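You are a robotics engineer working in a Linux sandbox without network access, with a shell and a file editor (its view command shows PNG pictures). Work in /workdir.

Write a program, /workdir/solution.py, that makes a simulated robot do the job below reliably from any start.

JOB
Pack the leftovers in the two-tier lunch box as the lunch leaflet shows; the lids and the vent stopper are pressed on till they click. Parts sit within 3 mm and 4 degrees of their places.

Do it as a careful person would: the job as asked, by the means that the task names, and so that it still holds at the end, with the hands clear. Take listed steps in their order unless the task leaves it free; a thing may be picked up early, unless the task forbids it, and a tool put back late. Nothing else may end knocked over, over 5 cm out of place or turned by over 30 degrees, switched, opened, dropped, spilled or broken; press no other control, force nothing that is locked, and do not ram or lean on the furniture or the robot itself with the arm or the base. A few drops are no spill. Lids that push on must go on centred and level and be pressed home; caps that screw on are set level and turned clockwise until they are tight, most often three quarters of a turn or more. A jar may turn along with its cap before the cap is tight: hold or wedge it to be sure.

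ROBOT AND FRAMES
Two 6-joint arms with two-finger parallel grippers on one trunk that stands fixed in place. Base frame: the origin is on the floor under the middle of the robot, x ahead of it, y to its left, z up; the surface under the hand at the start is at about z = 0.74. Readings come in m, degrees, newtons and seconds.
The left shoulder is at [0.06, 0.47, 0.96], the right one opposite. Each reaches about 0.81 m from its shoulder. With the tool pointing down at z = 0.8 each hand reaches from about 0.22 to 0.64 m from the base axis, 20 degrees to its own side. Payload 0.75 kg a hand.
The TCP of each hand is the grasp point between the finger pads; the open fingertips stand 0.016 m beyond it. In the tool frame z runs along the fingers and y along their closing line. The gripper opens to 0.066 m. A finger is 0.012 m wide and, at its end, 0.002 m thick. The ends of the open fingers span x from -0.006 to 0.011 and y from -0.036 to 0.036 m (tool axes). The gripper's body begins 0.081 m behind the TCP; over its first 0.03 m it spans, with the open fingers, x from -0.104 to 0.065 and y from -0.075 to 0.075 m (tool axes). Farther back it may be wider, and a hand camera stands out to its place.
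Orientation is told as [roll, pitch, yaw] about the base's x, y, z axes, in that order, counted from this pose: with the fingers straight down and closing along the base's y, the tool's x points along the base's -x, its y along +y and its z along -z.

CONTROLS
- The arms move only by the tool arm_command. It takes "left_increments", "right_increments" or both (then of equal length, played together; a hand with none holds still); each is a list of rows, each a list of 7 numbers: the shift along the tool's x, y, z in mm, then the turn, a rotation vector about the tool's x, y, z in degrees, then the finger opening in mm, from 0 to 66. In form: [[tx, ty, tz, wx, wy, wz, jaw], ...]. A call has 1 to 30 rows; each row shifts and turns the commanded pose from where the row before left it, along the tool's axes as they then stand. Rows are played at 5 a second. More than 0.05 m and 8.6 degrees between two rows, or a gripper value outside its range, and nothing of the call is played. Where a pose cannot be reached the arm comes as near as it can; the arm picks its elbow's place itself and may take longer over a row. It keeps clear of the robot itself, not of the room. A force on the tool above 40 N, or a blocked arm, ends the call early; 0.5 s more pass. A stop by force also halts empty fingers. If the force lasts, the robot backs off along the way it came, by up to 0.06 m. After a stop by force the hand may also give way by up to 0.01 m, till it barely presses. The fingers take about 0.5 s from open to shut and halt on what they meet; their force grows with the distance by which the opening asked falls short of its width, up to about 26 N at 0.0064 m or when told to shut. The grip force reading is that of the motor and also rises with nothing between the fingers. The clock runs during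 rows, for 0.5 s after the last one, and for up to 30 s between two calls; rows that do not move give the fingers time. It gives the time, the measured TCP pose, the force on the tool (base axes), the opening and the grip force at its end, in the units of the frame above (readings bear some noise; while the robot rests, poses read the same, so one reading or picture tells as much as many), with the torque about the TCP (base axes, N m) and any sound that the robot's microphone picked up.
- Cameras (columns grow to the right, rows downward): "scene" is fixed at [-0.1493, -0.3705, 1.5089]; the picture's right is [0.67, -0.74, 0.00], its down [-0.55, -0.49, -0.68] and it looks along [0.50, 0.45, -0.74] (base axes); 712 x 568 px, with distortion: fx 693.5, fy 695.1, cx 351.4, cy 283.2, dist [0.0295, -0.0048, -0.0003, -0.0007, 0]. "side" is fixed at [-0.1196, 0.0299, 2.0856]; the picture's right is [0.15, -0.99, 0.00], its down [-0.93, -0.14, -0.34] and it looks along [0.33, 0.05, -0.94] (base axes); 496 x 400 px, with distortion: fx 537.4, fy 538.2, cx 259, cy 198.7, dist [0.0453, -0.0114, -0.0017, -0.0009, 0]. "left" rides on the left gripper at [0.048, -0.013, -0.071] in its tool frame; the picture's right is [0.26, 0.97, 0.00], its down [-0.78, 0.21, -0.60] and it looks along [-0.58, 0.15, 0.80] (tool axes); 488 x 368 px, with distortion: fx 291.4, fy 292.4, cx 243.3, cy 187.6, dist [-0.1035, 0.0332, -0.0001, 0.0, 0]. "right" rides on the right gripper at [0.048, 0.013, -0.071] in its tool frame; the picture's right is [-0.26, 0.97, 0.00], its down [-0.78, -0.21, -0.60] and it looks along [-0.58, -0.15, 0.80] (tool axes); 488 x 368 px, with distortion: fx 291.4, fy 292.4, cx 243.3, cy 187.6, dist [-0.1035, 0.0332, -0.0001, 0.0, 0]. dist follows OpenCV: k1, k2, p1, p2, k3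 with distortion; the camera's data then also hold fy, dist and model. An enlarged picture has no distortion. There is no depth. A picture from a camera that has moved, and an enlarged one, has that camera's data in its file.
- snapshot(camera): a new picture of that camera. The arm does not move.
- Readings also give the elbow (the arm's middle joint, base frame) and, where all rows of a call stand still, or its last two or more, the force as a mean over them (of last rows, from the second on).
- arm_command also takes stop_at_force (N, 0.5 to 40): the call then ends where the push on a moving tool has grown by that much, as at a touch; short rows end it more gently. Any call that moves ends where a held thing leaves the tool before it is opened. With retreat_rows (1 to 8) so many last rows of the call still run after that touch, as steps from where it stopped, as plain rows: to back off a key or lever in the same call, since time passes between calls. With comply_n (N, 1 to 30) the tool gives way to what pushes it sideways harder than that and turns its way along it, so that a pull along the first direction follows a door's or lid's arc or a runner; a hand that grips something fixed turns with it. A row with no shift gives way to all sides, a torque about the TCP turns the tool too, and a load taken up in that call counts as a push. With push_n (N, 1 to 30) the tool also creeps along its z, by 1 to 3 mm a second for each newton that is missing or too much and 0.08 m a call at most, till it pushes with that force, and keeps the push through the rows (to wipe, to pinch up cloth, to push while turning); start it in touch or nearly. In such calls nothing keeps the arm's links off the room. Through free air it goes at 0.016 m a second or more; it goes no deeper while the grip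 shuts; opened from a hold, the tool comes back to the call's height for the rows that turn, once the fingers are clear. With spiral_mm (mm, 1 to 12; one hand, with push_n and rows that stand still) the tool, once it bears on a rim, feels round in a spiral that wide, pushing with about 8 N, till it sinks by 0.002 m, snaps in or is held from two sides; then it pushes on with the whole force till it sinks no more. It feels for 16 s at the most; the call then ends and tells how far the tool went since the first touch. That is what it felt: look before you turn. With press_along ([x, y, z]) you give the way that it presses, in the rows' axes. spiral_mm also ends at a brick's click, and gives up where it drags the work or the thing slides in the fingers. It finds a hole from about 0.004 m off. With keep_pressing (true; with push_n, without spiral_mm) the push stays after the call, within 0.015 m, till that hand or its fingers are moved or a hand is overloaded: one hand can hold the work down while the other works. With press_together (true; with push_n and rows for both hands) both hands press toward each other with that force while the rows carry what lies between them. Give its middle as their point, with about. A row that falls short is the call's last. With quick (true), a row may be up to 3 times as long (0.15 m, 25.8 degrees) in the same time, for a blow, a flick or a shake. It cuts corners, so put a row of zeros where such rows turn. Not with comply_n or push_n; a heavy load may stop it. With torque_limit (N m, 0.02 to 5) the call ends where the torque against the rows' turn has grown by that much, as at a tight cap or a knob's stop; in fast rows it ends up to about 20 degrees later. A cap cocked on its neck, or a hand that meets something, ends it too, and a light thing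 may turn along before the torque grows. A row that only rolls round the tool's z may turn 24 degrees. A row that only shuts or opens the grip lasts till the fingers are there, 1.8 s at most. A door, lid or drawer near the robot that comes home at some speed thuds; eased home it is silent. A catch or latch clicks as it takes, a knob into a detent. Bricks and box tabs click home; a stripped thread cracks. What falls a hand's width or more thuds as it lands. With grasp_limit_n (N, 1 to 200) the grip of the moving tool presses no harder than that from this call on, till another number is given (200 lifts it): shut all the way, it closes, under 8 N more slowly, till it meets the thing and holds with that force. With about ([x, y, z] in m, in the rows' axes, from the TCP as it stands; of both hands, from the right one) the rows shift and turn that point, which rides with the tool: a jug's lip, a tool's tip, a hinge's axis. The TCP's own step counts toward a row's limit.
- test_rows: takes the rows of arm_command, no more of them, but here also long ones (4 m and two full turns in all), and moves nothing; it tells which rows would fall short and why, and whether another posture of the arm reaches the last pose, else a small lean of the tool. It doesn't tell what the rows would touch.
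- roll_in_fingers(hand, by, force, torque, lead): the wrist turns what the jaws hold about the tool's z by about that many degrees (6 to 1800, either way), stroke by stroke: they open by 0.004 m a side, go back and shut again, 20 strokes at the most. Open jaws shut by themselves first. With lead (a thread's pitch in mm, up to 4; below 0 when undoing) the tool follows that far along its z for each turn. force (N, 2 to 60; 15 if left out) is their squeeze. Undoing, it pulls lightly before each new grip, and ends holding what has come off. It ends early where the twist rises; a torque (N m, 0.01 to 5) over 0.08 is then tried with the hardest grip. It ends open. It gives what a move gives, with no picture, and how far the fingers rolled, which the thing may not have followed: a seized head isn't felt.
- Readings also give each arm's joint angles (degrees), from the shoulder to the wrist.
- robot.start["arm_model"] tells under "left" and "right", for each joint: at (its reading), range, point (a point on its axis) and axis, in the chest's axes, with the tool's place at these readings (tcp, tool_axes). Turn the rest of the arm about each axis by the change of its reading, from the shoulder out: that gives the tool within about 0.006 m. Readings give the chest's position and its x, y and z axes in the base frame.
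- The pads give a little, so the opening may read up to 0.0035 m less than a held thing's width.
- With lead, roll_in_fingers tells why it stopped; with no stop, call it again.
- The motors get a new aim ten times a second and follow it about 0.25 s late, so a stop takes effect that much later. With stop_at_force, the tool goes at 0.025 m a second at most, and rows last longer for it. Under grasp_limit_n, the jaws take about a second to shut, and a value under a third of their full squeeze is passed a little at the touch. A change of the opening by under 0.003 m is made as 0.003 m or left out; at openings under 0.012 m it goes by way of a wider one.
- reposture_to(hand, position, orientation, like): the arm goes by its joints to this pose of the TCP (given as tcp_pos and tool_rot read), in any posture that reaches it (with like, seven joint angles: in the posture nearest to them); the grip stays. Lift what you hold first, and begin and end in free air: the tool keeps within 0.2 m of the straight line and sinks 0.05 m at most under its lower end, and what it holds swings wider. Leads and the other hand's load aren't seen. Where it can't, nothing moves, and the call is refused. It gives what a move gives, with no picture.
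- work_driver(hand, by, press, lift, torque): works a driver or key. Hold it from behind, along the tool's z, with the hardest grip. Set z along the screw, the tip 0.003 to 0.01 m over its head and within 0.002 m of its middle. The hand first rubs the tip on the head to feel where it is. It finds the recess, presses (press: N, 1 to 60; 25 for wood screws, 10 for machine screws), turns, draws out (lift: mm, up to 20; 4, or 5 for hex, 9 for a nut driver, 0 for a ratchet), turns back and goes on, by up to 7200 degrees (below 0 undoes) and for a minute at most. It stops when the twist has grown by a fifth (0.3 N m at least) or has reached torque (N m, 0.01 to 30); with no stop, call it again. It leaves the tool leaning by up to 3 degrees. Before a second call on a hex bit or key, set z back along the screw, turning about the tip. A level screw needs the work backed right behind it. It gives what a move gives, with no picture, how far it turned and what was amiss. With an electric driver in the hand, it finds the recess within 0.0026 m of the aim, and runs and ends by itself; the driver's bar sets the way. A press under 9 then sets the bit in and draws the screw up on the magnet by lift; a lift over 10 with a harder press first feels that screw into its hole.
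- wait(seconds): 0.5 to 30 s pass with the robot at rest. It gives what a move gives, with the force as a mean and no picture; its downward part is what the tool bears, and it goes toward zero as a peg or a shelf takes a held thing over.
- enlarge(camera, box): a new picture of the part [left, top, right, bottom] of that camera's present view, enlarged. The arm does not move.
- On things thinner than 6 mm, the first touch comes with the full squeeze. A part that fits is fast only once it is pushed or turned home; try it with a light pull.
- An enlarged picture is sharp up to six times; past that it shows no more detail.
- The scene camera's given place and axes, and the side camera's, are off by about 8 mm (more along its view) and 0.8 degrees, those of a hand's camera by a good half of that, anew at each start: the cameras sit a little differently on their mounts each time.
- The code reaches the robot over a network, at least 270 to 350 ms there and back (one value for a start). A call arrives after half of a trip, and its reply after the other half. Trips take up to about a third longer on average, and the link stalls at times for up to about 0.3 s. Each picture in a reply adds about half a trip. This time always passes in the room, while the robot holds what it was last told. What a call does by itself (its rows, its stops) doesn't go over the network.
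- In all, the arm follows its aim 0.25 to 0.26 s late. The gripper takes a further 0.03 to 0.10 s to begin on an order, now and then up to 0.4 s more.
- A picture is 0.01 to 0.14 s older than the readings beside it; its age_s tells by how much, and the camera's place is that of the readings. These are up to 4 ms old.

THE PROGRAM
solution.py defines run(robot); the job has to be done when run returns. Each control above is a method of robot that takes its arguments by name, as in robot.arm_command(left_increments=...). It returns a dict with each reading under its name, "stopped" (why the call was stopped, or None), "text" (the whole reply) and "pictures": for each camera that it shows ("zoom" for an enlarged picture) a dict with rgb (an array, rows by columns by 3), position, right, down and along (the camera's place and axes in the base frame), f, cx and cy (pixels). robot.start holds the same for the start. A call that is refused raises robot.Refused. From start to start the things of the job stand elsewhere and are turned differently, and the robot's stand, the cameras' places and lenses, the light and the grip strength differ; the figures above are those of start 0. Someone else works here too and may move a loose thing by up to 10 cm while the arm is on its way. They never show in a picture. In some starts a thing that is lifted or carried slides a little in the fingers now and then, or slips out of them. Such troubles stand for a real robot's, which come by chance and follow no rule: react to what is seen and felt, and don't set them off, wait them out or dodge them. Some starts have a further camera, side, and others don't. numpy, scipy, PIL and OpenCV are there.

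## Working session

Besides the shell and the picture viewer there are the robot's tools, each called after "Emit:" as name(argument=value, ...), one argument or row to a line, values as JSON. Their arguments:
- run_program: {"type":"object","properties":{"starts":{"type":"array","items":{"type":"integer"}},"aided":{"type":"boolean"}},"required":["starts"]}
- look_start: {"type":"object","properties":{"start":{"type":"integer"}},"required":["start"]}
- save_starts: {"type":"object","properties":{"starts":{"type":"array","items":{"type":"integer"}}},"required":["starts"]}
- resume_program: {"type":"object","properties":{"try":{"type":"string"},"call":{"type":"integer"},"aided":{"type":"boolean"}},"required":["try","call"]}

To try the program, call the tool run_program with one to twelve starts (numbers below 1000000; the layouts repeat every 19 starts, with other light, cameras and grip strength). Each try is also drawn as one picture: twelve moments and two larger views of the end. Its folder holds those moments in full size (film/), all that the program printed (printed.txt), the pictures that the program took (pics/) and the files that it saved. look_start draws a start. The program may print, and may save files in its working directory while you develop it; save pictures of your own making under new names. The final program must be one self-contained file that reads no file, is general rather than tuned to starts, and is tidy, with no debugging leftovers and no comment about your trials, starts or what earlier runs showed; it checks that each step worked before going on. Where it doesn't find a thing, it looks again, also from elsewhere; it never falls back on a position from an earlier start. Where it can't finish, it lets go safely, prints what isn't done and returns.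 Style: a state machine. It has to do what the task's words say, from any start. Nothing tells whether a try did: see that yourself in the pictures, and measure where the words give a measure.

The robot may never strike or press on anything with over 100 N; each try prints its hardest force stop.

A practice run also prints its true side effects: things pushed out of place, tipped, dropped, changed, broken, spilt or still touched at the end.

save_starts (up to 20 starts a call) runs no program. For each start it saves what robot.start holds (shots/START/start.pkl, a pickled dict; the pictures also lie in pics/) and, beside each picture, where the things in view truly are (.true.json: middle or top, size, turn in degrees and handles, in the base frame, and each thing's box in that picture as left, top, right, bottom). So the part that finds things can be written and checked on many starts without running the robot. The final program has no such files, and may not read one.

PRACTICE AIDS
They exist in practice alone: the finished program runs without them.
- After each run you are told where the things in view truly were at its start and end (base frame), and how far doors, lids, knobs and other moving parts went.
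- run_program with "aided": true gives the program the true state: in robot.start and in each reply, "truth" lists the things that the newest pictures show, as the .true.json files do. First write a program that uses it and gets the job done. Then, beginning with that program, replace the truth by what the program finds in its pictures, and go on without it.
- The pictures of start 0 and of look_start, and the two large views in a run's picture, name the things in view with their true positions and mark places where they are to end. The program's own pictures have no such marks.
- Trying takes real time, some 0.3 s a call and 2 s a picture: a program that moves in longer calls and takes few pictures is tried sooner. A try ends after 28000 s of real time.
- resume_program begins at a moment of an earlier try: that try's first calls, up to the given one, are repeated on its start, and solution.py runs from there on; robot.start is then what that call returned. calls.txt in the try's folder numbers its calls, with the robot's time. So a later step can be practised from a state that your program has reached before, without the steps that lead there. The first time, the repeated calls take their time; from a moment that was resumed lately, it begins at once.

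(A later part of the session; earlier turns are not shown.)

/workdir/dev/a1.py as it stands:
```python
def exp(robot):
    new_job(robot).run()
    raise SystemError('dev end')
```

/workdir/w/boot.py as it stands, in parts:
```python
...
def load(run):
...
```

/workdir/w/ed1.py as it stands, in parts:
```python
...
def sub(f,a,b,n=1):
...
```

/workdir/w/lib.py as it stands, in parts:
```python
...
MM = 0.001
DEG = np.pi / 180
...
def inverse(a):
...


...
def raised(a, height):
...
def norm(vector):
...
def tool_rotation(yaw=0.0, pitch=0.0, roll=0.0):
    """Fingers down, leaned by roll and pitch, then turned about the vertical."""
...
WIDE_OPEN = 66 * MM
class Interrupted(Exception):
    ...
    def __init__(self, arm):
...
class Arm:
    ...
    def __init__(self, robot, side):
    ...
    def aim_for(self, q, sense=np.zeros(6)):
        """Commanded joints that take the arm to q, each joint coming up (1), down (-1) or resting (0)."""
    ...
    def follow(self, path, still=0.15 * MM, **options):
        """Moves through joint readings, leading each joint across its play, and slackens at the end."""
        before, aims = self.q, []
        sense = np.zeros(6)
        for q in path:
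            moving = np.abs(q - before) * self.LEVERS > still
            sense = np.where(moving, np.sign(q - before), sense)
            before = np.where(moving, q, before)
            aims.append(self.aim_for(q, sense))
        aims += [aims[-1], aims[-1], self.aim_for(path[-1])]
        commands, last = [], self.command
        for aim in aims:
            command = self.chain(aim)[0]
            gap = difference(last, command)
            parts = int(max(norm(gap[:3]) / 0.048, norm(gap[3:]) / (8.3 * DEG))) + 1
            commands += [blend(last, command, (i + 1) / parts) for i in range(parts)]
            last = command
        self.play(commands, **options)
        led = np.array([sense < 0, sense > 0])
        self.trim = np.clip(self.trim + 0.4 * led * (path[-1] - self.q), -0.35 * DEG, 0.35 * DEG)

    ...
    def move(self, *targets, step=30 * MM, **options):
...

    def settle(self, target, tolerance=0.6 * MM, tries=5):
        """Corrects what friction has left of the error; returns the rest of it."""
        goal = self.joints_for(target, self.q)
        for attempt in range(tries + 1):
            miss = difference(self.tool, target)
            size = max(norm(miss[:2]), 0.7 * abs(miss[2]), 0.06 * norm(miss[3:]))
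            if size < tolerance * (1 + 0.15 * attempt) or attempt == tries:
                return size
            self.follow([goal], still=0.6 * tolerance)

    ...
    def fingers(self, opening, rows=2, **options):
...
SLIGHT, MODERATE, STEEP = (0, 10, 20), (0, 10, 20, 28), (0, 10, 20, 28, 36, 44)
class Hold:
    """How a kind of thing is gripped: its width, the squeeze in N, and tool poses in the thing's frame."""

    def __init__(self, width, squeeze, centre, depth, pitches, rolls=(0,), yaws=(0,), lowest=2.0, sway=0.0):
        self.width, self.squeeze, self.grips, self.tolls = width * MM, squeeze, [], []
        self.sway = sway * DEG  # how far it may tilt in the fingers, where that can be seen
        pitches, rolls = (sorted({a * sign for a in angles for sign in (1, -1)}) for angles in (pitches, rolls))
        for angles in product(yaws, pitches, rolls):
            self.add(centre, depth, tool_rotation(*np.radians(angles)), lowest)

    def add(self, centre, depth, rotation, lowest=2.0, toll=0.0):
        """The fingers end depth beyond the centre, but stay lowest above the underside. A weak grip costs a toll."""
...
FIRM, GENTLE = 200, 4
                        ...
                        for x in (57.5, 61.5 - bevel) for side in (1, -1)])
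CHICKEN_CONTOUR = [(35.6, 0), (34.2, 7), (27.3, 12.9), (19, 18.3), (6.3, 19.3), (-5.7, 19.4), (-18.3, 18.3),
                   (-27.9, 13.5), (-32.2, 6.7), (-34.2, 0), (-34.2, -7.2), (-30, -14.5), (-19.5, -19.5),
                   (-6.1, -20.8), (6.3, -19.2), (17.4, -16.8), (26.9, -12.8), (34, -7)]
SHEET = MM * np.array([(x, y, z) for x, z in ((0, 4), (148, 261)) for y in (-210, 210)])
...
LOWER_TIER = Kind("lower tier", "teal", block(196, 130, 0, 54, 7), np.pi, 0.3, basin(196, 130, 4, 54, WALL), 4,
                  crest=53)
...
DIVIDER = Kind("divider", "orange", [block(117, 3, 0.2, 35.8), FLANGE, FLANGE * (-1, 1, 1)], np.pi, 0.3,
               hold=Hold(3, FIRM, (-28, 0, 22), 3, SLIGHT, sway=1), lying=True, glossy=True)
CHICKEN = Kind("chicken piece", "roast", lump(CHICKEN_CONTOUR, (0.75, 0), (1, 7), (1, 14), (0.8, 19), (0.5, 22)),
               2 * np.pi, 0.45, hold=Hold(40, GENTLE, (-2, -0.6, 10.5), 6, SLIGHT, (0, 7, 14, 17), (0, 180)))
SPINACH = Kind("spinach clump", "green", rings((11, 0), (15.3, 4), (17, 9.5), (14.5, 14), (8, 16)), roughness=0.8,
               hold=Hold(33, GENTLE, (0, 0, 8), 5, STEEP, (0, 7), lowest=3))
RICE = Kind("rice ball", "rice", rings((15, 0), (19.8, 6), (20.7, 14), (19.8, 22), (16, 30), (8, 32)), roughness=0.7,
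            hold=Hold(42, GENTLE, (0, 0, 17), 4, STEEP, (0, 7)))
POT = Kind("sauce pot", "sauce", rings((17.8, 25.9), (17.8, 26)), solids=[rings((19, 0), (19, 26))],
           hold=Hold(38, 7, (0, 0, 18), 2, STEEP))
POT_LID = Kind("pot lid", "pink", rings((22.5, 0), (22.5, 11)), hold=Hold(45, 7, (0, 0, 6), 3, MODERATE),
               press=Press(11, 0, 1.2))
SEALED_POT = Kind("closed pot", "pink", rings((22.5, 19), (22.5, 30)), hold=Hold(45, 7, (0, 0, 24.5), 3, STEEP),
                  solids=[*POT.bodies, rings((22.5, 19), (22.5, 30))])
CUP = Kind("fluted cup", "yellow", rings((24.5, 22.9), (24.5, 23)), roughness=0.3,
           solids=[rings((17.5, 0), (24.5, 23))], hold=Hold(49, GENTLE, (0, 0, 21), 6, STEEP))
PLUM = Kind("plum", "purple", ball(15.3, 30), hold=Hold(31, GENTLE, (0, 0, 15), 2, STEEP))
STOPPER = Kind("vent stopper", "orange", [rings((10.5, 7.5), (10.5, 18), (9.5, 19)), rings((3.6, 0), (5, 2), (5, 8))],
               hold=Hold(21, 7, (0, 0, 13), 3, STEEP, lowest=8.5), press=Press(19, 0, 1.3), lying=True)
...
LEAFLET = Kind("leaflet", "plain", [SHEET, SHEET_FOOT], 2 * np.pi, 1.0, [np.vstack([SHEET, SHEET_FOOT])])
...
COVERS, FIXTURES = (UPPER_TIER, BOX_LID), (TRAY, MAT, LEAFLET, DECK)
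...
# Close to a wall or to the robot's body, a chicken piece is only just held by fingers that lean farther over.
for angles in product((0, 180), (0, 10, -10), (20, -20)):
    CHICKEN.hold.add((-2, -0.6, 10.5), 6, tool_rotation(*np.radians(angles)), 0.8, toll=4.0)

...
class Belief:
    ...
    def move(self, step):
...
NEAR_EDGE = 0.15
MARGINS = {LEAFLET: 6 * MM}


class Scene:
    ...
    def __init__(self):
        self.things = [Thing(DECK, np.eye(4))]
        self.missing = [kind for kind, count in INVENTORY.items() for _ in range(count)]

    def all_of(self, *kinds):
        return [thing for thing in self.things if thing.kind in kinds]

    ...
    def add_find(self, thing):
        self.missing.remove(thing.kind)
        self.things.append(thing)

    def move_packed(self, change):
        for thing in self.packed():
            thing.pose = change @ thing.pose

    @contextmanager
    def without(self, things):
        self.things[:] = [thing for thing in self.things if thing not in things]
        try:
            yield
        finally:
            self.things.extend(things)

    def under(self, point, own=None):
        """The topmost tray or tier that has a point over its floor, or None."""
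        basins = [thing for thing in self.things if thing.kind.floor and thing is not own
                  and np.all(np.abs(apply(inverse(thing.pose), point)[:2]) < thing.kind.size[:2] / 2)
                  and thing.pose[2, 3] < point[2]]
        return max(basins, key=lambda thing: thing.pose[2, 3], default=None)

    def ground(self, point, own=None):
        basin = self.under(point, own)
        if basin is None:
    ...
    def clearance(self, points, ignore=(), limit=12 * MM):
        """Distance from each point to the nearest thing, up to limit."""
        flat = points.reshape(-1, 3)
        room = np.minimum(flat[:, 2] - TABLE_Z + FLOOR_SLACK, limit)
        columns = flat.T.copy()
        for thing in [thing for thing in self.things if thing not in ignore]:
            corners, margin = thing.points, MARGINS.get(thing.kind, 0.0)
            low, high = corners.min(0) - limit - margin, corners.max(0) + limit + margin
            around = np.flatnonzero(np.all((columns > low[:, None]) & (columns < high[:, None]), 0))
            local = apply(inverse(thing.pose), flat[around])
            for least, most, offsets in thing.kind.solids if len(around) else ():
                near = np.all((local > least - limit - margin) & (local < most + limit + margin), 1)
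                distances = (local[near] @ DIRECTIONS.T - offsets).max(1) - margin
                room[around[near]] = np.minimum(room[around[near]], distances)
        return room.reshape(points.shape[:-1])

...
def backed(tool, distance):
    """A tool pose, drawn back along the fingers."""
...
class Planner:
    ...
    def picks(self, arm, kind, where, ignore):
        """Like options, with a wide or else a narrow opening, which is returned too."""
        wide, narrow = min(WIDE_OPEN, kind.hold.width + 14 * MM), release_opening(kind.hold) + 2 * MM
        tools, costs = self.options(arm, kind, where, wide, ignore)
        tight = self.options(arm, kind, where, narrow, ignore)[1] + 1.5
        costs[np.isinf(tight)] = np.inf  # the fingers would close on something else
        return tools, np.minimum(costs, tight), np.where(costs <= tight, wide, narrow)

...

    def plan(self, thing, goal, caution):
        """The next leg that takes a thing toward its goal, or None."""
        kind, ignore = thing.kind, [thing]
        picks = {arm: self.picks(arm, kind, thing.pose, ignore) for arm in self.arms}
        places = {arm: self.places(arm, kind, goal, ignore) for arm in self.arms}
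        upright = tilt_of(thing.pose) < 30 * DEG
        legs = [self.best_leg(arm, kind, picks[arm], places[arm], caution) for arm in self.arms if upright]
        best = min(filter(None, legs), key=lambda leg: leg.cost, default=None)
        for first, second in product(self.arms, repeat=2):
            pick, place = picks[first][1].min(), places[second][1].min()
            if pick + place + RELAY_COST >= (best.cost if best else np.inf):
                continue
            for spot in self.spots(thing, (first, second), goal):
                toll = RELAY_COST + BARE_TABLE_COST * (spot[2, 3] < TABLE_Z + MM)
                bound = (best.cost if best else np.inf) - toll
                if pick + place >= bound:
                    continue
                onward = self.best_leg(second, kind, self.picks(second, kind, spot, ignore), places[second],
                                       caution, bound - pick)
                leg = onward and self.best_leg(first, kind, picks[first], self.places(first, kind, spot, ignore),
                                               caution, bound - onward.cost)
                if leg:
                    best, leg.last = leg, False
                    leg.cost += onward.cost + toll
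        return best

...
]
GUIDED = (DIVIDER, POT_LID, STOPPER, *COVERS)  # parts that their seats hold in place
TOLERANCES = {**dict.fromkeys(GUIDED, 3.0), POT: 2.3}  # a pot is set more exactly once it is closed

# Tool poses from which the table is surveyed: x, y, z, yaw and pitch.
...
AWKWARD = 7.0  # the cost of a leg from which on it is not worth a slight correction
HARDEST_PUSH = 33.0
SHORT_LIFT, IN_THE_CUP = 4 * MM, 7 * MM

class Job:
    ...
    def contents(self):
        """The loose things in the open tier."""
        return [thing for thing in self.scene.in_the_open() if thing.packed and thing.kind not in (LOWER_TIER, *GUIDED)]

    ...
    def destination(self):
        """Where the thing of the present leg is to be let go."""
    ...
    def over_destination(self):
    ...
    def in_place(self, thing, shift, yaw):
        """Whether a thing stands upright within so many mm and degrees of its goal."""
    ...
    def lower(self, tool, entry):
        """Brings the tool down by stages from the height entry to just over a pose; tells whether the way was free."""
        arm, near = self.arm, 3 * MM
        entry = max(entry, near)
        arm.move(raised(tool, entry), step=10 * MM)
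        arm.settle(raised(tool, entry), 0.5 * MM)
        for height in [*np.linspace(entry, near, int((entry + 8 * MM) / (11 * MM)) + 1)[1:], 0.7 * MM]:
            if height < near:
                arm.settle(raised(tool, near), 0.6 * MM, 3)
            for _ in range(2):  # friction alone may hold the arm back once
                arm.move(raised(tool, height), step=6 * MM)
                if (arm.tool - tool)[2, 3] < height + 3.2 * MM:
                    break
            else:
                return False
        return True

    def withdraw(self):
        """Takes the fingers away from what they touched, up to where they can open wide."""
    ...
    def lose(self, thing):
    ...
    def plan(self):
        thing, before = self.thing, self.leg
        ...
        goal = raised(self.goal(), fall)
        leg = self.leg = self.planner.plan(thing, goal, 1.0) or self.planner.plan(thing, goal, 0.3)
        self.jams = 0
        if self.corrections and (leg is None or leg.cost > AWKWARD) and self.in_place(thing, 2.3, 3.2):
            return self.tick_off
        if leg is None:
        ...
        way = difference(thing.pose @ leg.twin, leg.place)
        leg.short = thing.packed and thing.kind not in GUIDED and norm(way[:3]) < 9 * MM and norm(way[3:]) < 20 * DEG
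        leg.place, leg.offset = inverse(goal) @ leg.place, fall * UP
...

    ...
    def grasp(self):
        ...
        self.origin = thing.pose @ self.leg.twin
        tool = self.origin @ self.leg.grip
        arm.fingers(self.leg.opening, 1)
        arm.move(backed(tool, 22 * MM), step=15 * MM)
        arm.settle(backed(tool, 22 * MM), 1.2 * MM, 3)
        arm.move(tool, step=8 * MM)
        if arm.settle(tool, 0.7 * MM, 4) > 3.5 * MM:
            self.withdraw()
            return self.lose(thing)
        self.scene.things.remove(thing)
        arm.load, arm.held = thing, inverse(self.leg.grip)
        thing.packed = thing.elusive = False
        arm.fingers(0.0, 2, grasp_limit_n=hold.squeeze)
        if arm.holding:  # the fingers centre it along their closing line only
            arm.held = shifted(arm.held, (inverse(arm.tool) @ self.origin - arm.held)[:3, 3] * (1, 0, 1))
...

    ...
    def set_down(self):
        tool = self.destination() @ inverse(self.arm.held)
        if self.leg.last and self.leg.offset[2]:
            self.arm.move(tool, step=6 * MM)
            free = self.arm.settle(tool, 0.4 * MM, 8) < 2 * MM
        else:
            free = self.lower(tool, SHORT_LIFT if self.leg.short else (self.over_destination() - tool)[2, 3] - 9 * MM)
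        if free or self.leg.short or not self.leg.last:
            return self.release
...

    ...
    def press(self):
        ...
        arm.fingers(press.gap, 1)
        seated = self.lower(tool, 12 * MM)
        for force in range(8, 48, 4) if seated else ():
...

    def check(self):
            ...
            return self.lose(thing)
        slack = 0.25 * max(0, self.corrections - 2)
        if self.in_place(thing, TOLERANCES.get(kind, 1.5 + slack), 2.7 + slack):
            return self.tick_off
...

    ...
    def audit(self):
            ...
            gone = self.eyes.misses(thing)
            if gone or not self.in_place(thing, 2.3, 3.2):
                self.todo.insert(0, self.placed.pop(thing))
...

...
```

Emit:
run_program(
  starts=[1009,1007,1003,5],
  aided=true,
)

```text
start 1009: the program crashed; ended at 104 s after 53 calls; force stops 0; side effects: none; picture: runs/029_start1009/film.png
truly, at the start (base frame, m): lower lunch box tier middle [0.365, 0.08, 0.767], turned -83.0 degrees; upper lunch box tier middle [0.426, 0.32, 0.771], turned -90.0 degrees; divider middle [0.27, 0.463, 0.762], turned -90.0 degrees; leftover chicken piece middle [0.233, -0.105, 0.755], turned -95.0 degrees; leftover spinach clump middle [0.306, -0.088, 0.752], turned -90.0 degrees; rice ball middle [0.306, -0.222, 0.76], turned -90.0 degrees; sauce pot middle [0.384, -0.088, 0.757], turned -90.0 degrees; fluted cup middle [0.463, -0.09, 0.755], turned -90.0 degrees; small plum middle [0.463, -0.234, 0.759], turned -90.0 degrees; divider middle [0.537, 0.509, 0.75], turned -169.0 degrees; leftover chicken piece middle [0.233, -0.21, 0.755], turned -85.0 degrees; leftover spinach clump middle [0.306, -0.156, 0.752], turned -10.0 degrees;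 rice ball middle [0.306, -0.292, 0.76], turned -10.0 degrees; sauce pot middle [0.384, -0.156, 0.757], turned -90.0 degrees; fluted cup middle [0.555, -0.254, 0.751], turned 74.0 degrees; small plum middle [0.463, -0.296, 0.759], turned -90.0 degrees
truly, at the end (base frame, m): lower lunch box tier middle [0.365, 0.08, 0.767], turned -83.0 degrees; upper lunch box tier middle [0.426, 0.32, 0.771], turned -90.0 degrees; divider middle [0.27, 0.463, 0.762], turned -90.0 degrees; leftover chicken piece middle [0.233, -0.105, 0.755], turned -95.0 degrees; leftover spinach clump middle [0.306, -0.088, 0.752], turned -90.0 degrees; rice ball middle [0.306, -0.222, 0.76], turned -90.0 degrees; sauce pot middle [0.384, -0.088, 0.757], turned -90.0 degrees; fluted cup middle [0.463, -0.09, 0.755], turned -90.0 degrees; small plum middle [0.463, -0.234, 0.759], turned -90.0 degrees; divider middle [0.537, 0.509, 0.75], turned -169.0 degrees; leftover chicken piece middle [0.233, -0.21, 0.755], turned -85.0 degrees; leftover spinach clump middle [0.306, -0.156, 0.752], turned -10.0 degrees; rice ball middle [0.306, -0.292, 0.76], turned -10.0 degrees; sauce pot middle [0.384, -0.156, 0.757], turned -90.0 degrees; fluted cup middle [0.555, -0.254, 0.751], turned 74.0 degrees; small plum middle [0.463, -0.296, 0.759], turned -90.0 degrees
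Traceback (most recent call last):
  File "solution.py", line 2080, in run
    try: exp(robot)
         ~~~^^^^^^^
  File "solution.py", line 2119, in exp
    goal=a.joints_for(T,a.q)
  File "solution.py", line 219, in joints_for
    raise OutOfReach()
<run_path>.OutOfReach

start 1007: the program crashed; ended at 922 s after 482 calls; force stops 0; side effects: none; picture: runs/029_start1007/film.png
truly, at the start (base frame, m): lower lunch box tier middle [0.365, 0.129, 0.767], turned -92.0 degrees; upper lunch box tier middle [0.426, 0.37, 0.771], turned -90.0 degrees; divider middle [0.27, 0.513, 0.762], turned -90.0 degrees; leftover chicken piece middle [0.233, -0.055, 0.755], turned -95.0 degrees; leftover spinach clump middle [0.306, -0.038, 0.752], turned -90.0 degrees; rice ball middle [0.306, -0.172, 0.76], turned -90.0 degrees; sauce pot middle [0.384, -0.038, 0.757], turned -90.0 degrees; fluted cup middle [0.463, -0.04, 0.755], turned -90.0 degrees; small plum middle [0.446, -0.179, 0.759], turned 1.0 degrees; divider middle [0.426, 0.513, 0.762], turned -90.0 degrees; leftover chicken piece middle [0.233, -0.16, 0.755], turned -85.0 degrees; leftover spinach clump middle [0.306, -0.106, 0.752], turned -10.0 degrees; rice ball middle [0.294, -0.26, 0.76], turned 44.0 degrees; sauce pot middle [0.384, -0.106, 0.757], turned -90.0 degrees; fluted cup middle [0.565, -0.13, 0.751], turned -6.0 degrees; small plum middle [0.463, -0.246, 0.759], turned -90.0 degrees
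truly, at the end (base frame, m): lower lunch box tier middle [0.365, 0.129, 0.767], turned -92.0 degrees; upper lunch box tier middle [0.426, 0.37, 0.771], turned -90.0 degrees; divider middle [0.27, 0.513, 0.762], turned -90.0 degrees; leftover chicken piece middle [0.233, -0.055, 0.755], turned -95.0 degrees; leftover spinach clump middle [0.306, -0.038, 0.752], turned -90.0 degrees; rice ball middle [0.306, -0.172, 0.76], turned -90.0 degrees; sauce pot middle [0.384, -0.038, 0.757], turned -90.0 degrees; fluted cup middle [0.463, -0.04, 0.755], turned -90.0 degrees; small plum middle [0.446, -0.179, 0.759], turned 1.0 degrees; divider middle [0.426, 0.513, 0.762], turned -90.0 degrees; leftover chicken piece middle [0.233, -0.16, 0.755], turned -85.0 degrees; leftover spinach clump middle [0.306, -0.106, 0.752], turned -10.0 degrees; rice ball middle [0.294, -0.26, 0.76], turned 44.0 degrees; sauce pot middle [0.384, -0.106, 0.757], turned -90.0 degrees; fluted cup middle [0.565, -0.13, 0.751], turned -6.0 degrees; small plum middle [0.463, -0.246, 0.759], turned -90.0 degrees
Traceback (most recent call last):
  File "solution.py", line 2080, in run
    try: exp(robot)
         ~~~^^^^^^^
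  File "solution.py", line 2127, in exp
    raise SystemError('dev end')
SystemError: dev end

start 1003: the program crashed; ended at 910 s after 482 calls; force stops 0; side effects: none; picture: runs/029_start1003/film.png
truly, at the start (base frame, m): lower lunch box tier middle [0.323, 0.037, 0.767], turned -86.0 degrees; upper lunch box tier middle [0.426, 0.27, 0.771], turned -90.0 degrees; divider middle [0.27, 0.413, 0.762], turned -90.0 degrees; leftover chicken piece middle [0.233, -0.155, 0.755], turned -95.0 degrees; leftover spinach clump middle [0.306, -0.138, 0.752], turned -90.0 degrees; rice ball middle [0.306, -0.272, 0.76], turned -90.0 degrees; sauce pot middle [0.384, -0.138, 0.757], turned -90.0 degrees; fluted cup middle [0.463, -0.14, 0.755], turned -90.0 degrees; small plum middle [0.463, -0.284, 0.759], turned -90.0 degrees; divider middle [0.426, 0.413, 0.762], turned -90.0 degrees; leftover chicken piece middle [0.233, -0.26, 0.755], turned -85.0 degrees; leftover spinach clump middle [0.322, -0.19, 0.752], turned -38.0 degrees; rice ball middle [0.319, -0.359, 0.76], turned 59.0 degrees; sauce pot middle [0.384, -0.206, 0.757], turned -90.0 degrees; fluted cup middle [0.463, -0.214, 0.755], turned -90.0 degrees; small plum middle [0.463, -0.346, 0.759], turned -90.0 degrees
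truly, at the end (base frame, m): lower lunch box tier middle [0.323, 0.037, 0.767], turned -86.0 degrees; upper lunch box tier middle [0.426, 0.27, 0.771], turned -90.0 degrees; divider middle [0.27, 0.413, 0.762], turned -90.0 degrees; leftover chicken piece middle [0.233, -0.155, 0.755], turned -95.0 degrees; leftover spinach clump middle [0.306, -0.138, 0.752], turned -90.0 degrees; rice ball middle [0.306, -0.272, 0.76], turned -90.0 degrees; sauce pot middle [0.384, -0.138, 0.757], turned -90.0 degrees; fluted cup middle [0.463, -0.14, 0.755], turned -90.0 degrees; small plum middle [0.463, -0.284, 0.759], turned -90.0 degrees; divider middle [0.426, 0.413, 0.762], turned -90.0 degrees; leftover chicken piece middle [0.233, -0.26, 0.755], turned -85.0 degrees; leftover spinach clump middle [0.322, -0.19, 0.752], turned -38.0 degrees; rice ball middle [0.319, -0.359, 0.76], turned 59.0 degrees; sauce pot middle [0.384, -0.206, 0.757], turned -90.0 degrees; fluted cup middle [0.463, -0.214, 0.755], turned -90.0 degrees; small plum middle [0.463, -0.346, 0.759], turned -90.0 degrees
Traceback (most recent call last):
  File "solution.py", line 2080, in run
    try: exp(robot)
         ~~~^^^^^^^
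  File "solution.py", line 2127, in exp
    raise SystemError('dev end')
SystemError: dev end

start 5: the program crashed; ended at 568 s after 301 calls; force stops 0; side effects: none; picture: runs/029_start5/film.png
truly, at the start (base frame, m): lower lunch box tier middle [0.397, 0.121, 0.767], turned -88.0 degrees; upper lunch box tier middle [0.426, 0.37, 0.771], turned -90.0 degrees; divider middle [0.27, 0.513, 0.762], turned -90.0 degrees; leftover chicken piece middle [0.233, -0.055, 0.755], turned -95.0 degrees; leftover spinach clump middle [0.306, -0.038, 0.752], turned -90.0 degrees; rice ball middle [0.306, -0.172, 0.76], turned -90.0 degrees; sauce pot middle [0.384, -0.038, 0.757], turned -90.0 degrees; fluted cup middle [0.551, -0.162, 0.751], turned 101.0 degrees; small plum middle [0.463, -0.184, 0.759], turned -90.0 degrees; divider middle [0.426, 0.513, 0.762], turned -90.0 degrees; leftover chicken piece middle [0.233, -0.16, 0.755], turned -85.0 degrees; leftover spinach clump middle [0.324, -0.091, 0.752], turned -70.0 degrees; rice ball middle [0.289, -0.249, 0.76], turned 131.0 degrees; sauce pot middle [0.451, -0.026, 0.757], turned 40.0 degrees; fluted cup middle [0.463, -0.114, 0.755], turned -90.0 degrees; small plum middle [0.463, -0.246, 0.759], turned -90.0 degrees
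truly, at the end (base frame, m): lower lunch box tier middle [0.397, 0.121, 0.767], turned -88.0 degrees; upper lunch box tier middle [0.426, 0.37, 0.771], turned -90.0 degrees; divider middle [0.27, 0.513, 0.762], turned -90.0 degrees; leftover chicken piece middle [0.233, -0.055, 0.755], turned -95.0 degrees; leftover spinach clump middle [0.306, -0.038, 0.752], turned -90.0 degrees; rice ball middle [0.306, -0.172, 0.76], turned -90.0 degrees; sauce pot middle [0.384, -0.038, 0.757], turned -90.0 degrees; fluted cup middle [0.551, -0.162, 0.751], turned 101.0 degrees; small plum middle [0.463, -0.184, 0.759], turned -90.0 degrees; divider middle [0.426, 0.513, 0.762], turned -90.0 degrees; leftover chicken piece middle [0.233, -0.16, 0.755], turned -85.0 degrees; leftover spinach clump middle [0.324, -0.091, 0.752], turned -70.0 degrees; rice ball middle [0.289, -0.249, 0.76], turned 131.0 degrees; sauce pot middle [0.451, -0.026, 0.757], turned 40.0 degrees; fluted cup middle [0.463, -0.114, 0.755], turned -90.0 degrees; small plum middle [0.463, -0.246, 0.759], turned -90.0 degrees
Traceback (most recent call last):
  File "solution.py", line 2080, in run
    try: exp(robot)
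         ~~~^^^^^^^
  File "solution.py", line 2119, in exp
    goal=a.joints_for(T,a.q)
  File "solution.py", line 219, in joints_for
    raise OutOfReach()
<run_path>.OutOfReach
```

```bash
cd /workdir; cat > w/t81.py <<'E'
import sys,pickle,numpy as np,glob
sys.path.insert(0,'/workdir/w')
from lib import *
np.set_printoptions(precision=2,suppress=True,linewidth=200)
O=[o for f in glob.glob('runs/029_*/settle.pkl') for o in pickle.load(open(f,'rb'))]
names=['all','all+pre','wrist','wrist+pre','waist,pitch+pre']
for m in range(5):
    S=[o for o in O if o[0]==m]
    M=np.array([o[3] for o in S])*1e3
    lat=np.linalg.norm(M[:,:,:2],axis=2)
    print(names[m],len(S)); print('  lat rms',np.sqrt((lat**2).mean(0)),'P<.45',(lat<.45).mean(0),'cum',(np.minimum.accumulate(lat,1)<.45).mean(0)); print('  z mean',M[:,:,2].mean(0),'sd',M[:,:,2].std(0),'last drift',np.linalg.norm(M[:,-1,:3]-M[:,-2,:3],axis=1).mean())
for pre in (0,1):
  for j in range(6):
    d=np.array([((r[1]-r[0])[j]*r[3][j],(r[2]-r[0])[j]*r[3][j]) for o in O if (o[0] in(1,3,4))==pre for r in o[2][1:] if r[3][j]])/DEG
    still=np.array([(r[2]-r[0])[j] for o in O if (o[0] in(1,3,4))==pre for r in o[2][1:] if not r[3][j]])/DEG
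    if len(d): print('pre',pre,'joint',j,len(d),'asked %.3f got %.3f err sd %.3f stuck %.2f | unasked sd %.3f'%(d[:,0].mean(),d[:,1].mean(),(d[:,1]-d[:,0]).std(),(np.abs(d[:,1])<.02).mean(),still.std()))
E
python3 w/t81.py
```

```text
all 24
  lat rms [2.17 0.95 0.75 0.84 0.94 0.85] P<.45 [0.17 0.21 0.38 0.5  0.38 0.46] cum [0.17 0.29 0.5  0.75 0.83 0.83]
  z mean [ 0.34 -0.07  0.25  0.12  0.67  0.46] sd [0.84 3.1  0.99 1.33 2.54 2.36] last drift 0.29816113931824045
all+pre 24
  lat rms [0.8  0.76 0.81 0.81 0.71 0.62] P<.45 [0.25 0.38 0.58 0.33 0.38 0.42] cum [0.25 0.5  0.75 0.79 0.88 0.88]
  z mean [ 0.23  0.37 -0.15  0.32 -0.04 -0.18] sd [1.12 0.55 0.71 0.74 0.64 0.58] last drift 0.2577440016907746
wrist 24
  lat rms [0.98 0.65 0.61 0.63 0.47 0.49] P<.45 [0.17 0.46 0.54 0.58 0.62 0.54] cum [0.17 0.5  0.62 0.79 0.83 0.83]
  z mean [ 0.13  0.13  0.03 -0.15 -0.35 -0.43] sd [0.99 1.2  1.43 1.34 1.47 1.52] last drift 0.18762561811169354
wrist+pre 24
  lat rms [0.74 0.61 0.61 0.52 0.52 0.52] P<.45 [0.33 0.42 0.58 0.54 0.62 0.54] cum [0.33 0.46 0.67 0.71 0.79 0.79]
  z mean [ 0.5   0.2   0.12  0.07 -0.04 -0.16] sd [0.81 0.84 1.   1.36 1.3  1.32] last drift 0.17624247958321695
waist,pitch+pre 24
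  lat rms [1.   0.76 0.59 0.47 0.47 0.42] P<.45 [0.17 0.33 0.62 0.71 0.75 0.67] cum [0.17 0.33 0.62 0.75 0.83 0.83]
  z mean [-0.01 -0.19 -0.37 -0.55 -0.71 -0.8 ] sd [1.21 1.25 1.22 1.18 1.17 1.18] last drift 0.1716080052804542
pre 0 joint 0 54 asked 0.057 got 0.035 err sd 0.048 stuck 0.41 | unasked sd 0.025
pre 0 joint 1 73 asked 0.366 got 0.275 err sd 0.485 stuck 0.14 | unasked sd 0.042
pre 0 joint 2 73 asked 0.665 got 0.487 err sd 0.916 stuck 0.08 | unasked sd 0.140
pre 0 joint 3 90 asked 0.140 got 0.126 err sd 0.118 stuck 0.13 | unasked sd 0.084
pre 0 joint 4 128 asked 0.313 got 0.286 err sd 0.393 stuck 0.05 | unasked sd 0.116
pre 0 joint 5 3 asked 0.272 got 0.033 err sd 0.053 stuck 0.00 | unasked sd 0.084
pre 1 joint 0 93 asked 0.064 got 0.049 err sd 0.057 stuck 0.35 | unasked sd 0.023
pre 1 joint 1 75 asked 0.107 got 0.119 err sd 0.104 stuck 0.09 | unasked sd 0.037
pre 1 joint 2 78 asked 0.181 got 0.211 err sd 0.168 stuck 0.14 | unasked sd 0.089
pre 1 joint 3 92 asked 0.151 got 0.173 err sd 0.119 stuck 0.16 | unasked sd 0.069
pre 1 joint 4 166 asked 0.178 got 0.197 err sd 0.174 stuck 0.11 | unasked sd 0.100
pre 1 joint 5 3 asked 0.300 got 0.294 err sd 0.148 stuck 0.00 | unasked sd 0.075
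```

```bash
cd /workdir/w; cat > ed2.py <<'E'
from ed1 import sub
sub('20_arm.py','''            sense = np.where(moving, np.sign(q - before), sense)
            before =''','''            sense = np.where(moving, np.sign(q - before), sense)
            if not aims:  # all joints first take up their play, else the looser ones set out late
                aims.append(self.aim_for(before, 0.9 * sense))
            before =''')
sub('20_arm.py','''    def settle(self, target, tolerance=0.6 * MM, tries=5):
        """Corrects what friction has left of the error; returns the rest of it."""''','''    def settle(self, target, tolerance, tries=5, height_weight=0.7):
        """Corrects what friction has left of the error; returns the rest of it."""''')
sub('20_arm.py','0.7 * abs(miss[2])','height_weight * abs(miss[2])')

sub('30_shapes.py','''    def __init__(self, width, squeeze, centre, depth, pitches, rolls=(0,), yaws=(0,), lowest=2.0, sway=0.0):
        self.width, self.squeeze, self.grips, self.tolls = width * MM, squeeze, [], []
        self.sway = sway * DEG  # how far it may tilt in the fingers, where that can be seen
''','''    def __init__(self, width, squeeze, centre, depth, pitches, rolls=(0,), yaws=(0,), lowest=2.0, sway=0.0,
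                 spare=14, sink=0.0):
        self.width, self.squeeze, self.grips, self.tolls = width * MM, squeeze, [], []
        self.sway = sway * DEG  # how far it may tilt in the fingers, where that can be seen
        self.opening = min(WIDE_OPEN, self.width + spare * MM)
        self.sink = sink * MM  # how much deeper it is taken where a fingertip may brush the ground
''')
sub('30_shapes.py','''CHICKEN_CONTOUR = [(35.6, 0), (34.2, 7), (27.3, 12.9), (19, 18.3), (6.3, 19.3), (-5.7, 19.4), (-18.3, 18.3),
                   (-27.9, 13.5), (-32.2, 6.7), (-34.2, 0), (-34.2, -7.2), (-30, -14.5), (-19.5, -19.5),
                   (-6.1, -20.8), (6.3, -19.2), (17.4, -16.8), (26.9, -12.8), (34, -7)]''','''CHICKEN_CONTOUR = [(35.2, 0), (33.8, 7), (26.9, 12.9), (18.6, 18.3), (5.9, 19.3), (-6.1, 19.4), (-18.7, 18.3),
                   (-28.3, 13.5), (-32.6, 6.7), (-34.6, 0), (-34.6, -7.2), (-30.4, -14.5), (-19.9, -19.5),
                   (-6.5, -20.8), (5.9, -19.2), (17, -16.8), (26.5, -12.8), (33.6, -7)]
CHICKEN_WAIST = (-2.4, -0.6, 10.5)''')
sub('30_shapes.py','''hold=Hold(40, GENTLE, (-2, -0.6, 10.5), 6, SLIGHT, (0, 7, 14, 17), (0, 180)))''','''hold=Hold(40, GENTLE, CHICKEN_WAIST, 6, SLIGHT, (0, 7, 14), (0, 180), spare=10, sink=1.2))''')
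sub('30_shapes.py','''for angles in product((0, 180), (0, 10, -10), (20, -20)):
    CHICKEN.hold.add((-2, -0.6, 10.5), 6, tool_rotation(*np.radians(angles)), 0.8, toll=4.0)''','''for angles in product((0, 180), (0, 10, -10, 20, -20), (17, -17, 20, -20)):
    steep = abs(angles[2]) > 17
    CHICKEN.hold.add(CHICKEN_WAIST, 6, tool_rotation(*np.radians(angles)), 1.2 if steep else 2.0, 5.0 if steep else 1.0)''')

sub('55_scene.py','''MARGINS = {LEAFLET: 6 * MM}
''','''LOOSE = (CHICKEN, SPINACH, RICE, POT, SEALED_POT, CUP, PLUM)  # things that no seat holds in place
''')
sub('55_scene.py','''for _ in range(count)]

    def all_of''','''for _ in range(count)]
        self.margins = {LEAFLET: 6 * MM}  # by how much things count as larger than they are

    def all_of''')
sub('55_scene.py','MARGINS.get(thing.kind, 0.0)','self.margins.get(thing.kind, 0.0)')
sub('55_scene.py','''    def under(self, point''','''    @contextmanager
    def yielding(self, depth):
        """Lets the fingers wedge loose things aside by some depth."""
        margins, self.margins = self.margins, {**self.margins, **dict.fromkeys(LOOSE, -depth)}
        try:
            yield
        finally:
            self.margins = margins

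    def under(self, point''')

sub('60_planning.py','wide, narrow = min(WIDE_OPEN, kind.hold.width + 14 * MM), release','wide, narrow = kind.hold.opening, release')
sub('60_planning.py','''    def plan(self, thing, goal, caution):
        """The next leg that takes a thing toward its goal, or None."""
''','''    def plan(self, thing, goal, bold):
        """The next leg that takes a thing toward its goal, or None. Only a bold plan may touch other things."""
        for caution, wedge in ((1.0, 0), (0.3, 0), (0.3, 4), (0.3, 8))[:4 if bold else 2]:
            with self.scene.yielding(wedge * MM):
                leg = self.next_leg(thing, goal, caution)
            if leg:
                return leg
        return None

    def next_leg(self, thing, goal, caution):
''')

sub('80_job.py','''GUIDED = (DIVIDER, POT_LID, STOPPER, *COVERS)  # parts that their seats hold in place
TOLERANCES = {**dict.fromkeys(GUIDED, 3.0), POT: 2.3}  # a pot is set more exactly once it is closed
''','''# How far off, in mm and degrees, a part is left: when it is set, when it is hard to get at, and when a seat holds it.
EXACT, FAIR, SEATED = (1.15, 2.5), (1.9, 3.2), (3.0, 2.7)
''')
sub('80_job.py','''SHORT_LIFT, IN_THE_CUP = 4 * MM, 7 * MM''','''SHORT_LIFT, LAST_GAP, IN_THE_CUP = 4 * MM, 1.2 * MM, 7 * MM''')
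sub('80_job.py','thing.packed and thing.kind not in (LOWER_TIER, *GUIDED)]','thing.packed and thing.kind in LOOSE]')
sub('80_job.py','''from the height entry to just over a pose; tells whether the way was free."""
        arm, near = self.arm, 3 * MM
        entry = max(entry, near)
        arm.move(raised(tool, entry), step=10 * MM)
        arm.settle(raised(tool, entry), 0.5 * MM)
        for height in [*np.linspace(entry, near, int((entry + 8 * MM) / (11 * MM)) + 1)[1:], 0.7 * MM]:
            if height < near:
                arm.settle(raised(tool, near), 0.6 * MM, 3)
''','''from the height entry over a pose; tells whether the way was free."""
        arm, entry = self.arm, max(entry, 3 * MM)
        arm.move(raised(tool, entry), step=10 * MM)
        arm.settle(raised(tool, entry), 0.5 * MM, height_weight=0.35)
        for height in np.linspace(entry, 0, int(entry / (11 * MM)) + 2)[1:]:
''')
sub('80_job.py','''        leg = self.leg = self.planner.plan(thing, goal, 1.0) or self.planner.plan(thing, goal, 0.3)
        self.jams = 0
        if self.corrections and (leg is None or leg.cost > AWKWARD) and self.in_place(thing, 2.3, 3.2):
''','''        fair = self.corrections > 0 and self.in_place(thing, *FAIR)
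        leg = self.leg = self.planner.plan(thing, goal, bold=not fair)
        self.jams = 0
        if fair and (leg is None or leg.cost > AWKWARD):
''')
sub('80_job.py','thing.packed and thing.kind not in GUIDED and norm','thing.packed and thing.kind in LOOSE and norm')
sub('80_job.py','''        tool = self.origin @ self.leg.grip
        arm.fingers(self.leg.opening, 1)
        arm.move(backed(tool, 22 * MM), step=15 * MM)
        arm.settle(backed(tool, 22 * MM), 1.2 * MM, 3)
        arm.move(tool, step=8 * MM)
        if arm.settle(tool, 0.7 * MM, 4) > 3.5 * MM:
            self.withdraw()
            return self.lose(thing)
        self.scene.things.remove(thing)
        arm.load, arm.held = thing, inverse(self.leg.grip)
        thing.packed = thing.elusive = False
        arm.fingers(0.0, 2, grasp_limit_n=hold.squeeze)
''','''        tool = raised(self.origin @ self.leg.grip, 0.0 if thing.packed else -hold.sink)
        arm.fingers(self.leg.opening, 1)
        arm.move(backed(tool, 22 * MM), step=15 * MM)
        arm.settle(backed(tool, 22 * MM), 1.2 * MM, 3)
        for last_try in (False, True):
            arm.move(tool, step=8 * MM)
            if arm.settle(tool, 0.9 * MM, 4, 0.9) > 4.5 * MM:
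                self.withdraw()
                return self.lose(thing)
            arm.fingers(0.0, 2, grasp_limit_n=hold.squeeze)
            if last_try or (arm.tool - tool)[2, 3] < 1.8 * MM + hold.sink:
                break
            arm.fingers(self.leg.opening)  # the hand has crept up, so that the grip is too shallow
        self.scene.things.remove(thing)
        arm.load, arm.held = thing, inverse(self.leg.grip)
        thing.packed = thing.elusive = False
''')
sub('80_job.py','''        tool = self.destination() @ inverse(self.arm.held)
        if self.leg.last and self.leg.offset[2]:
            self.arm.move(tool, step=6 * MM)
            free = self.arm.settle(tool, 0.4 * MM, 8) < 2 * MM
        else:
            free = self.lower(tool, SHORT_LIFT if self.leg.short else (self.over_destination() - tool)[2, 3] - 9 * MM)
        if free''','''        tool = raised(self.destination() @ inverse(self.arm.held), LAST_GAP)
        free = self.lower(tool, 0.0 if self.leg.short else (self.over_destination() - tool)[2, 3] - 9 * MM)
        if free and self.leg.last and self.thing.kind in LOOSE:
            self.arm.settle(tool, 0.35 * MM, 7, 0.3)
        if free''')
sub('80_job.py','seated = self.lower(tool, 12 * MM)','seated = self.lower(raised(tool, LAST_GAP / 2), 10 * MM)')
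sub('80_job.py','''        slack = 0.25 * max(0, self.corrections - 2)
        if self.in_place(thing, TOLERANCES.get(kind, 1.5 + slack), 2.7 + slack):''','''        limits = SEATED if kind not in LOOSE else FAIR if kind is POT else EXACT  # a pot is set again once it is closed
        if self.in_place(thing, *np.add(limits, 0.2 * max(0, self.corrections - 1))):''')
sub('80_job.py','gone or not self.in_place(thing, 2.3, 3.2)','gone or not self.in_place(thing, *FAIR)')
E
python3 ed2.py; cd ..; grep -n "GUIDED\|MARGINS\|TOLERANCES" src/* dev/*.py w/sim.py | cut -c1-160; ./build.sh dev/j.py dev/a1.py; awk 'length>120' w/lib.py; cat w/sim.py | head -70
```

```text
dev/x_plum.py:3:TOLERANCES[PLUM]=0.7
               2 * np.pi, 0.45, hold=Hold(40, GENTLE, CHICKEN_WAIST, 6, SLIGHT, (0, 7, 14), (0, 180), spare=10, sink=1.2))
from boot import *
import time, lib, traceback
PTS=np.array([(x,y,-82) for x in (-9,12) for y in (-42,42)])*MM
def selfd(T):
    W=apply(T,PTS)/MM; dx,dz=W[:,0]-196,W[:,2]-866
    return np.where((dx>0)&(dz>0),np.hypot(dx,dz),np.maximum(dx,dz)).min()-5
class Fake:
    class Refused(Exception): pass
    def __init__(s,st): s.start=st; s.state=dict(st); s.cmd={}; s.n=0; s.rows=0; s.low=9; s.tests=0
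    def test_rows(s,**k):
        s.tests+=1
        for arm in s.job.arms:
            rows=k.get(arm.side+'_increments')
            if rows:
                T=arm.command
                for r in rows: T=T@pose(np.array(r[:3])*MM,turn(np.array(r[3:6])*DEG))
                return {'text':'%d (row'%len(rows) if selfd(T)<0 else 'ok'}
    def reply(s,arm,cmd,jaw):
        q=arm.solve(cmd,arm.q)
        if q is None: q=arm.q; print('   unreachable',arm.side,cmd[:3,3],s.job.name)
        q=q-(arm.aim_for(q)-q); t=arm.chain(q)[0]; d=arm.side
        s.state.update({d+'_tcp_pos':t[:3,3].tolist(),d+'_tool_rot':angles_of(t[:3,:3]).tolist(),d+'_joint angles':np.insert(q/DEG,2,0).tolist(),d+'_finger_gap':max(jaw,arm.load.kind.hold.width if arm.load else 0),'stopped':None})
        return dict(s.state)
    def arm_command(s,**k):
        s.n+=1
        for arm in s.job.arms:
            rows=k.get(arm.side+'_increments')
            if rows:
                s.rows+=len(rows); assert len(rows)<=30
                for r in rows: assert norm(r[:3])<=50 and norm(r[3:6])<=8.6, r
                return s.reply(arm,arm.command,rows[-1][6]*MM)
def follow(arm,path,still=0,**k):
    job=arm.robot.job; T=np.array([arm.true_tool(q) for q in path])
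    if job.name in('carry','preview','approach','check','press','search','finish') and len(path)>6:
        r=job.planner.room(T[1:],arm.gap,load=arm.load_points).min()
        if r<.005: print('   close %.1f'%(r*1e3),job.name,job.step.kind.name if job.todo else '',arm.side)
    prev=[arm.q,*path][-2]; d=selfd(arm.chain(arm.aim_for(path[-1],np.sign(path[-1]-prev)))[0])
    if d<1: print('   self %.1f'%d,job.name,job.step.kind.name if job.todo else '',arm.side)
    arm.q=path[-1]; arm.command=arm.chain(arm.aim_for(arm.q))[0]; arm.read=arm.chain(arm.q)[0]; arm.robot.n+=1; arm.robot.rows+=len(path)+3
Arm.follow=follow
def fingers(arm,opening,rows=2,**k): arm.jaw=opening; arm.gap=max(opening,arm.load.kind.hold.width if arm.load else 0); arm.robot.n+=1; arm.robot.rows+=rows
Arm.fingers=fingers
def push(arm,q,forces): arm.clicked=True; arm.robot.n+=3
Arm.push=push
Arm.regain=lambda arm,rise: None
def look(e,part=None): e.robot.n+=1; e.robot.looks+=1; e.views.append(None)
Eyes.look=look; Eyes.misses=lambda e,t: False
def locate(sc,kind,views,middle,radius,depth): return [(1.0,sc.lost)]
Scene.locate=locate; lib.fit=lambda *a,**k:(1,1)
_way=Planner.way
def way(pl,arm,target):
    try: return _way(pl,arm,target)
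    except OutOfReach:
        pickle.dump(([(t.kind.name,t.pose,t.packed) for t in pl.scene.things],arm.side,arm.q,arm.error,target,arm.load and (arm.load.kind.name,arm.held)),open('w/way_%s.pkl'%run[5:],'wb'))
        print('   way',arm.side,np.round(arm.tool[:3,3]*1e3),np.round(angles_of(arm.tool[:3,:3])),'->',np.round(target[:3,3]*1e3),np.round(angles_of(target[:3,:3])))
        raise
Planner.way=way
import os,pickle
if os.environ.get('KINDS'): STEPS[:]=[s for s in STEPS if s.kind.name[:3] in os.environ['KINDS']]
for run in sys.argv[1:]:
    st,arms,V,sc=load_scene(run); f=Fake(st); f.looks=0; job=f.job=Job(f); job.scene.things[:]=sc.things; job.scene.missing=[]
    for a in job.arms:
        a.error=a.surveyed=arms[a.side].error; a.q=a.joints_for(parking(a),a.q)
    state=job.choose; t0=time.time(); out=[]
    while state:
        job.name=state.__name__; job.scene.lost=th=job.thing
        try: nxt=state()
        except OutOfReach as e:
            print('   OutOfReach',job.name,job.step.kind.name,[x.name for x in traceback.extract_tb(e.__traceback__)][1:]); nxt=job.setback(job.recover)
        if job.name=='plan':
```

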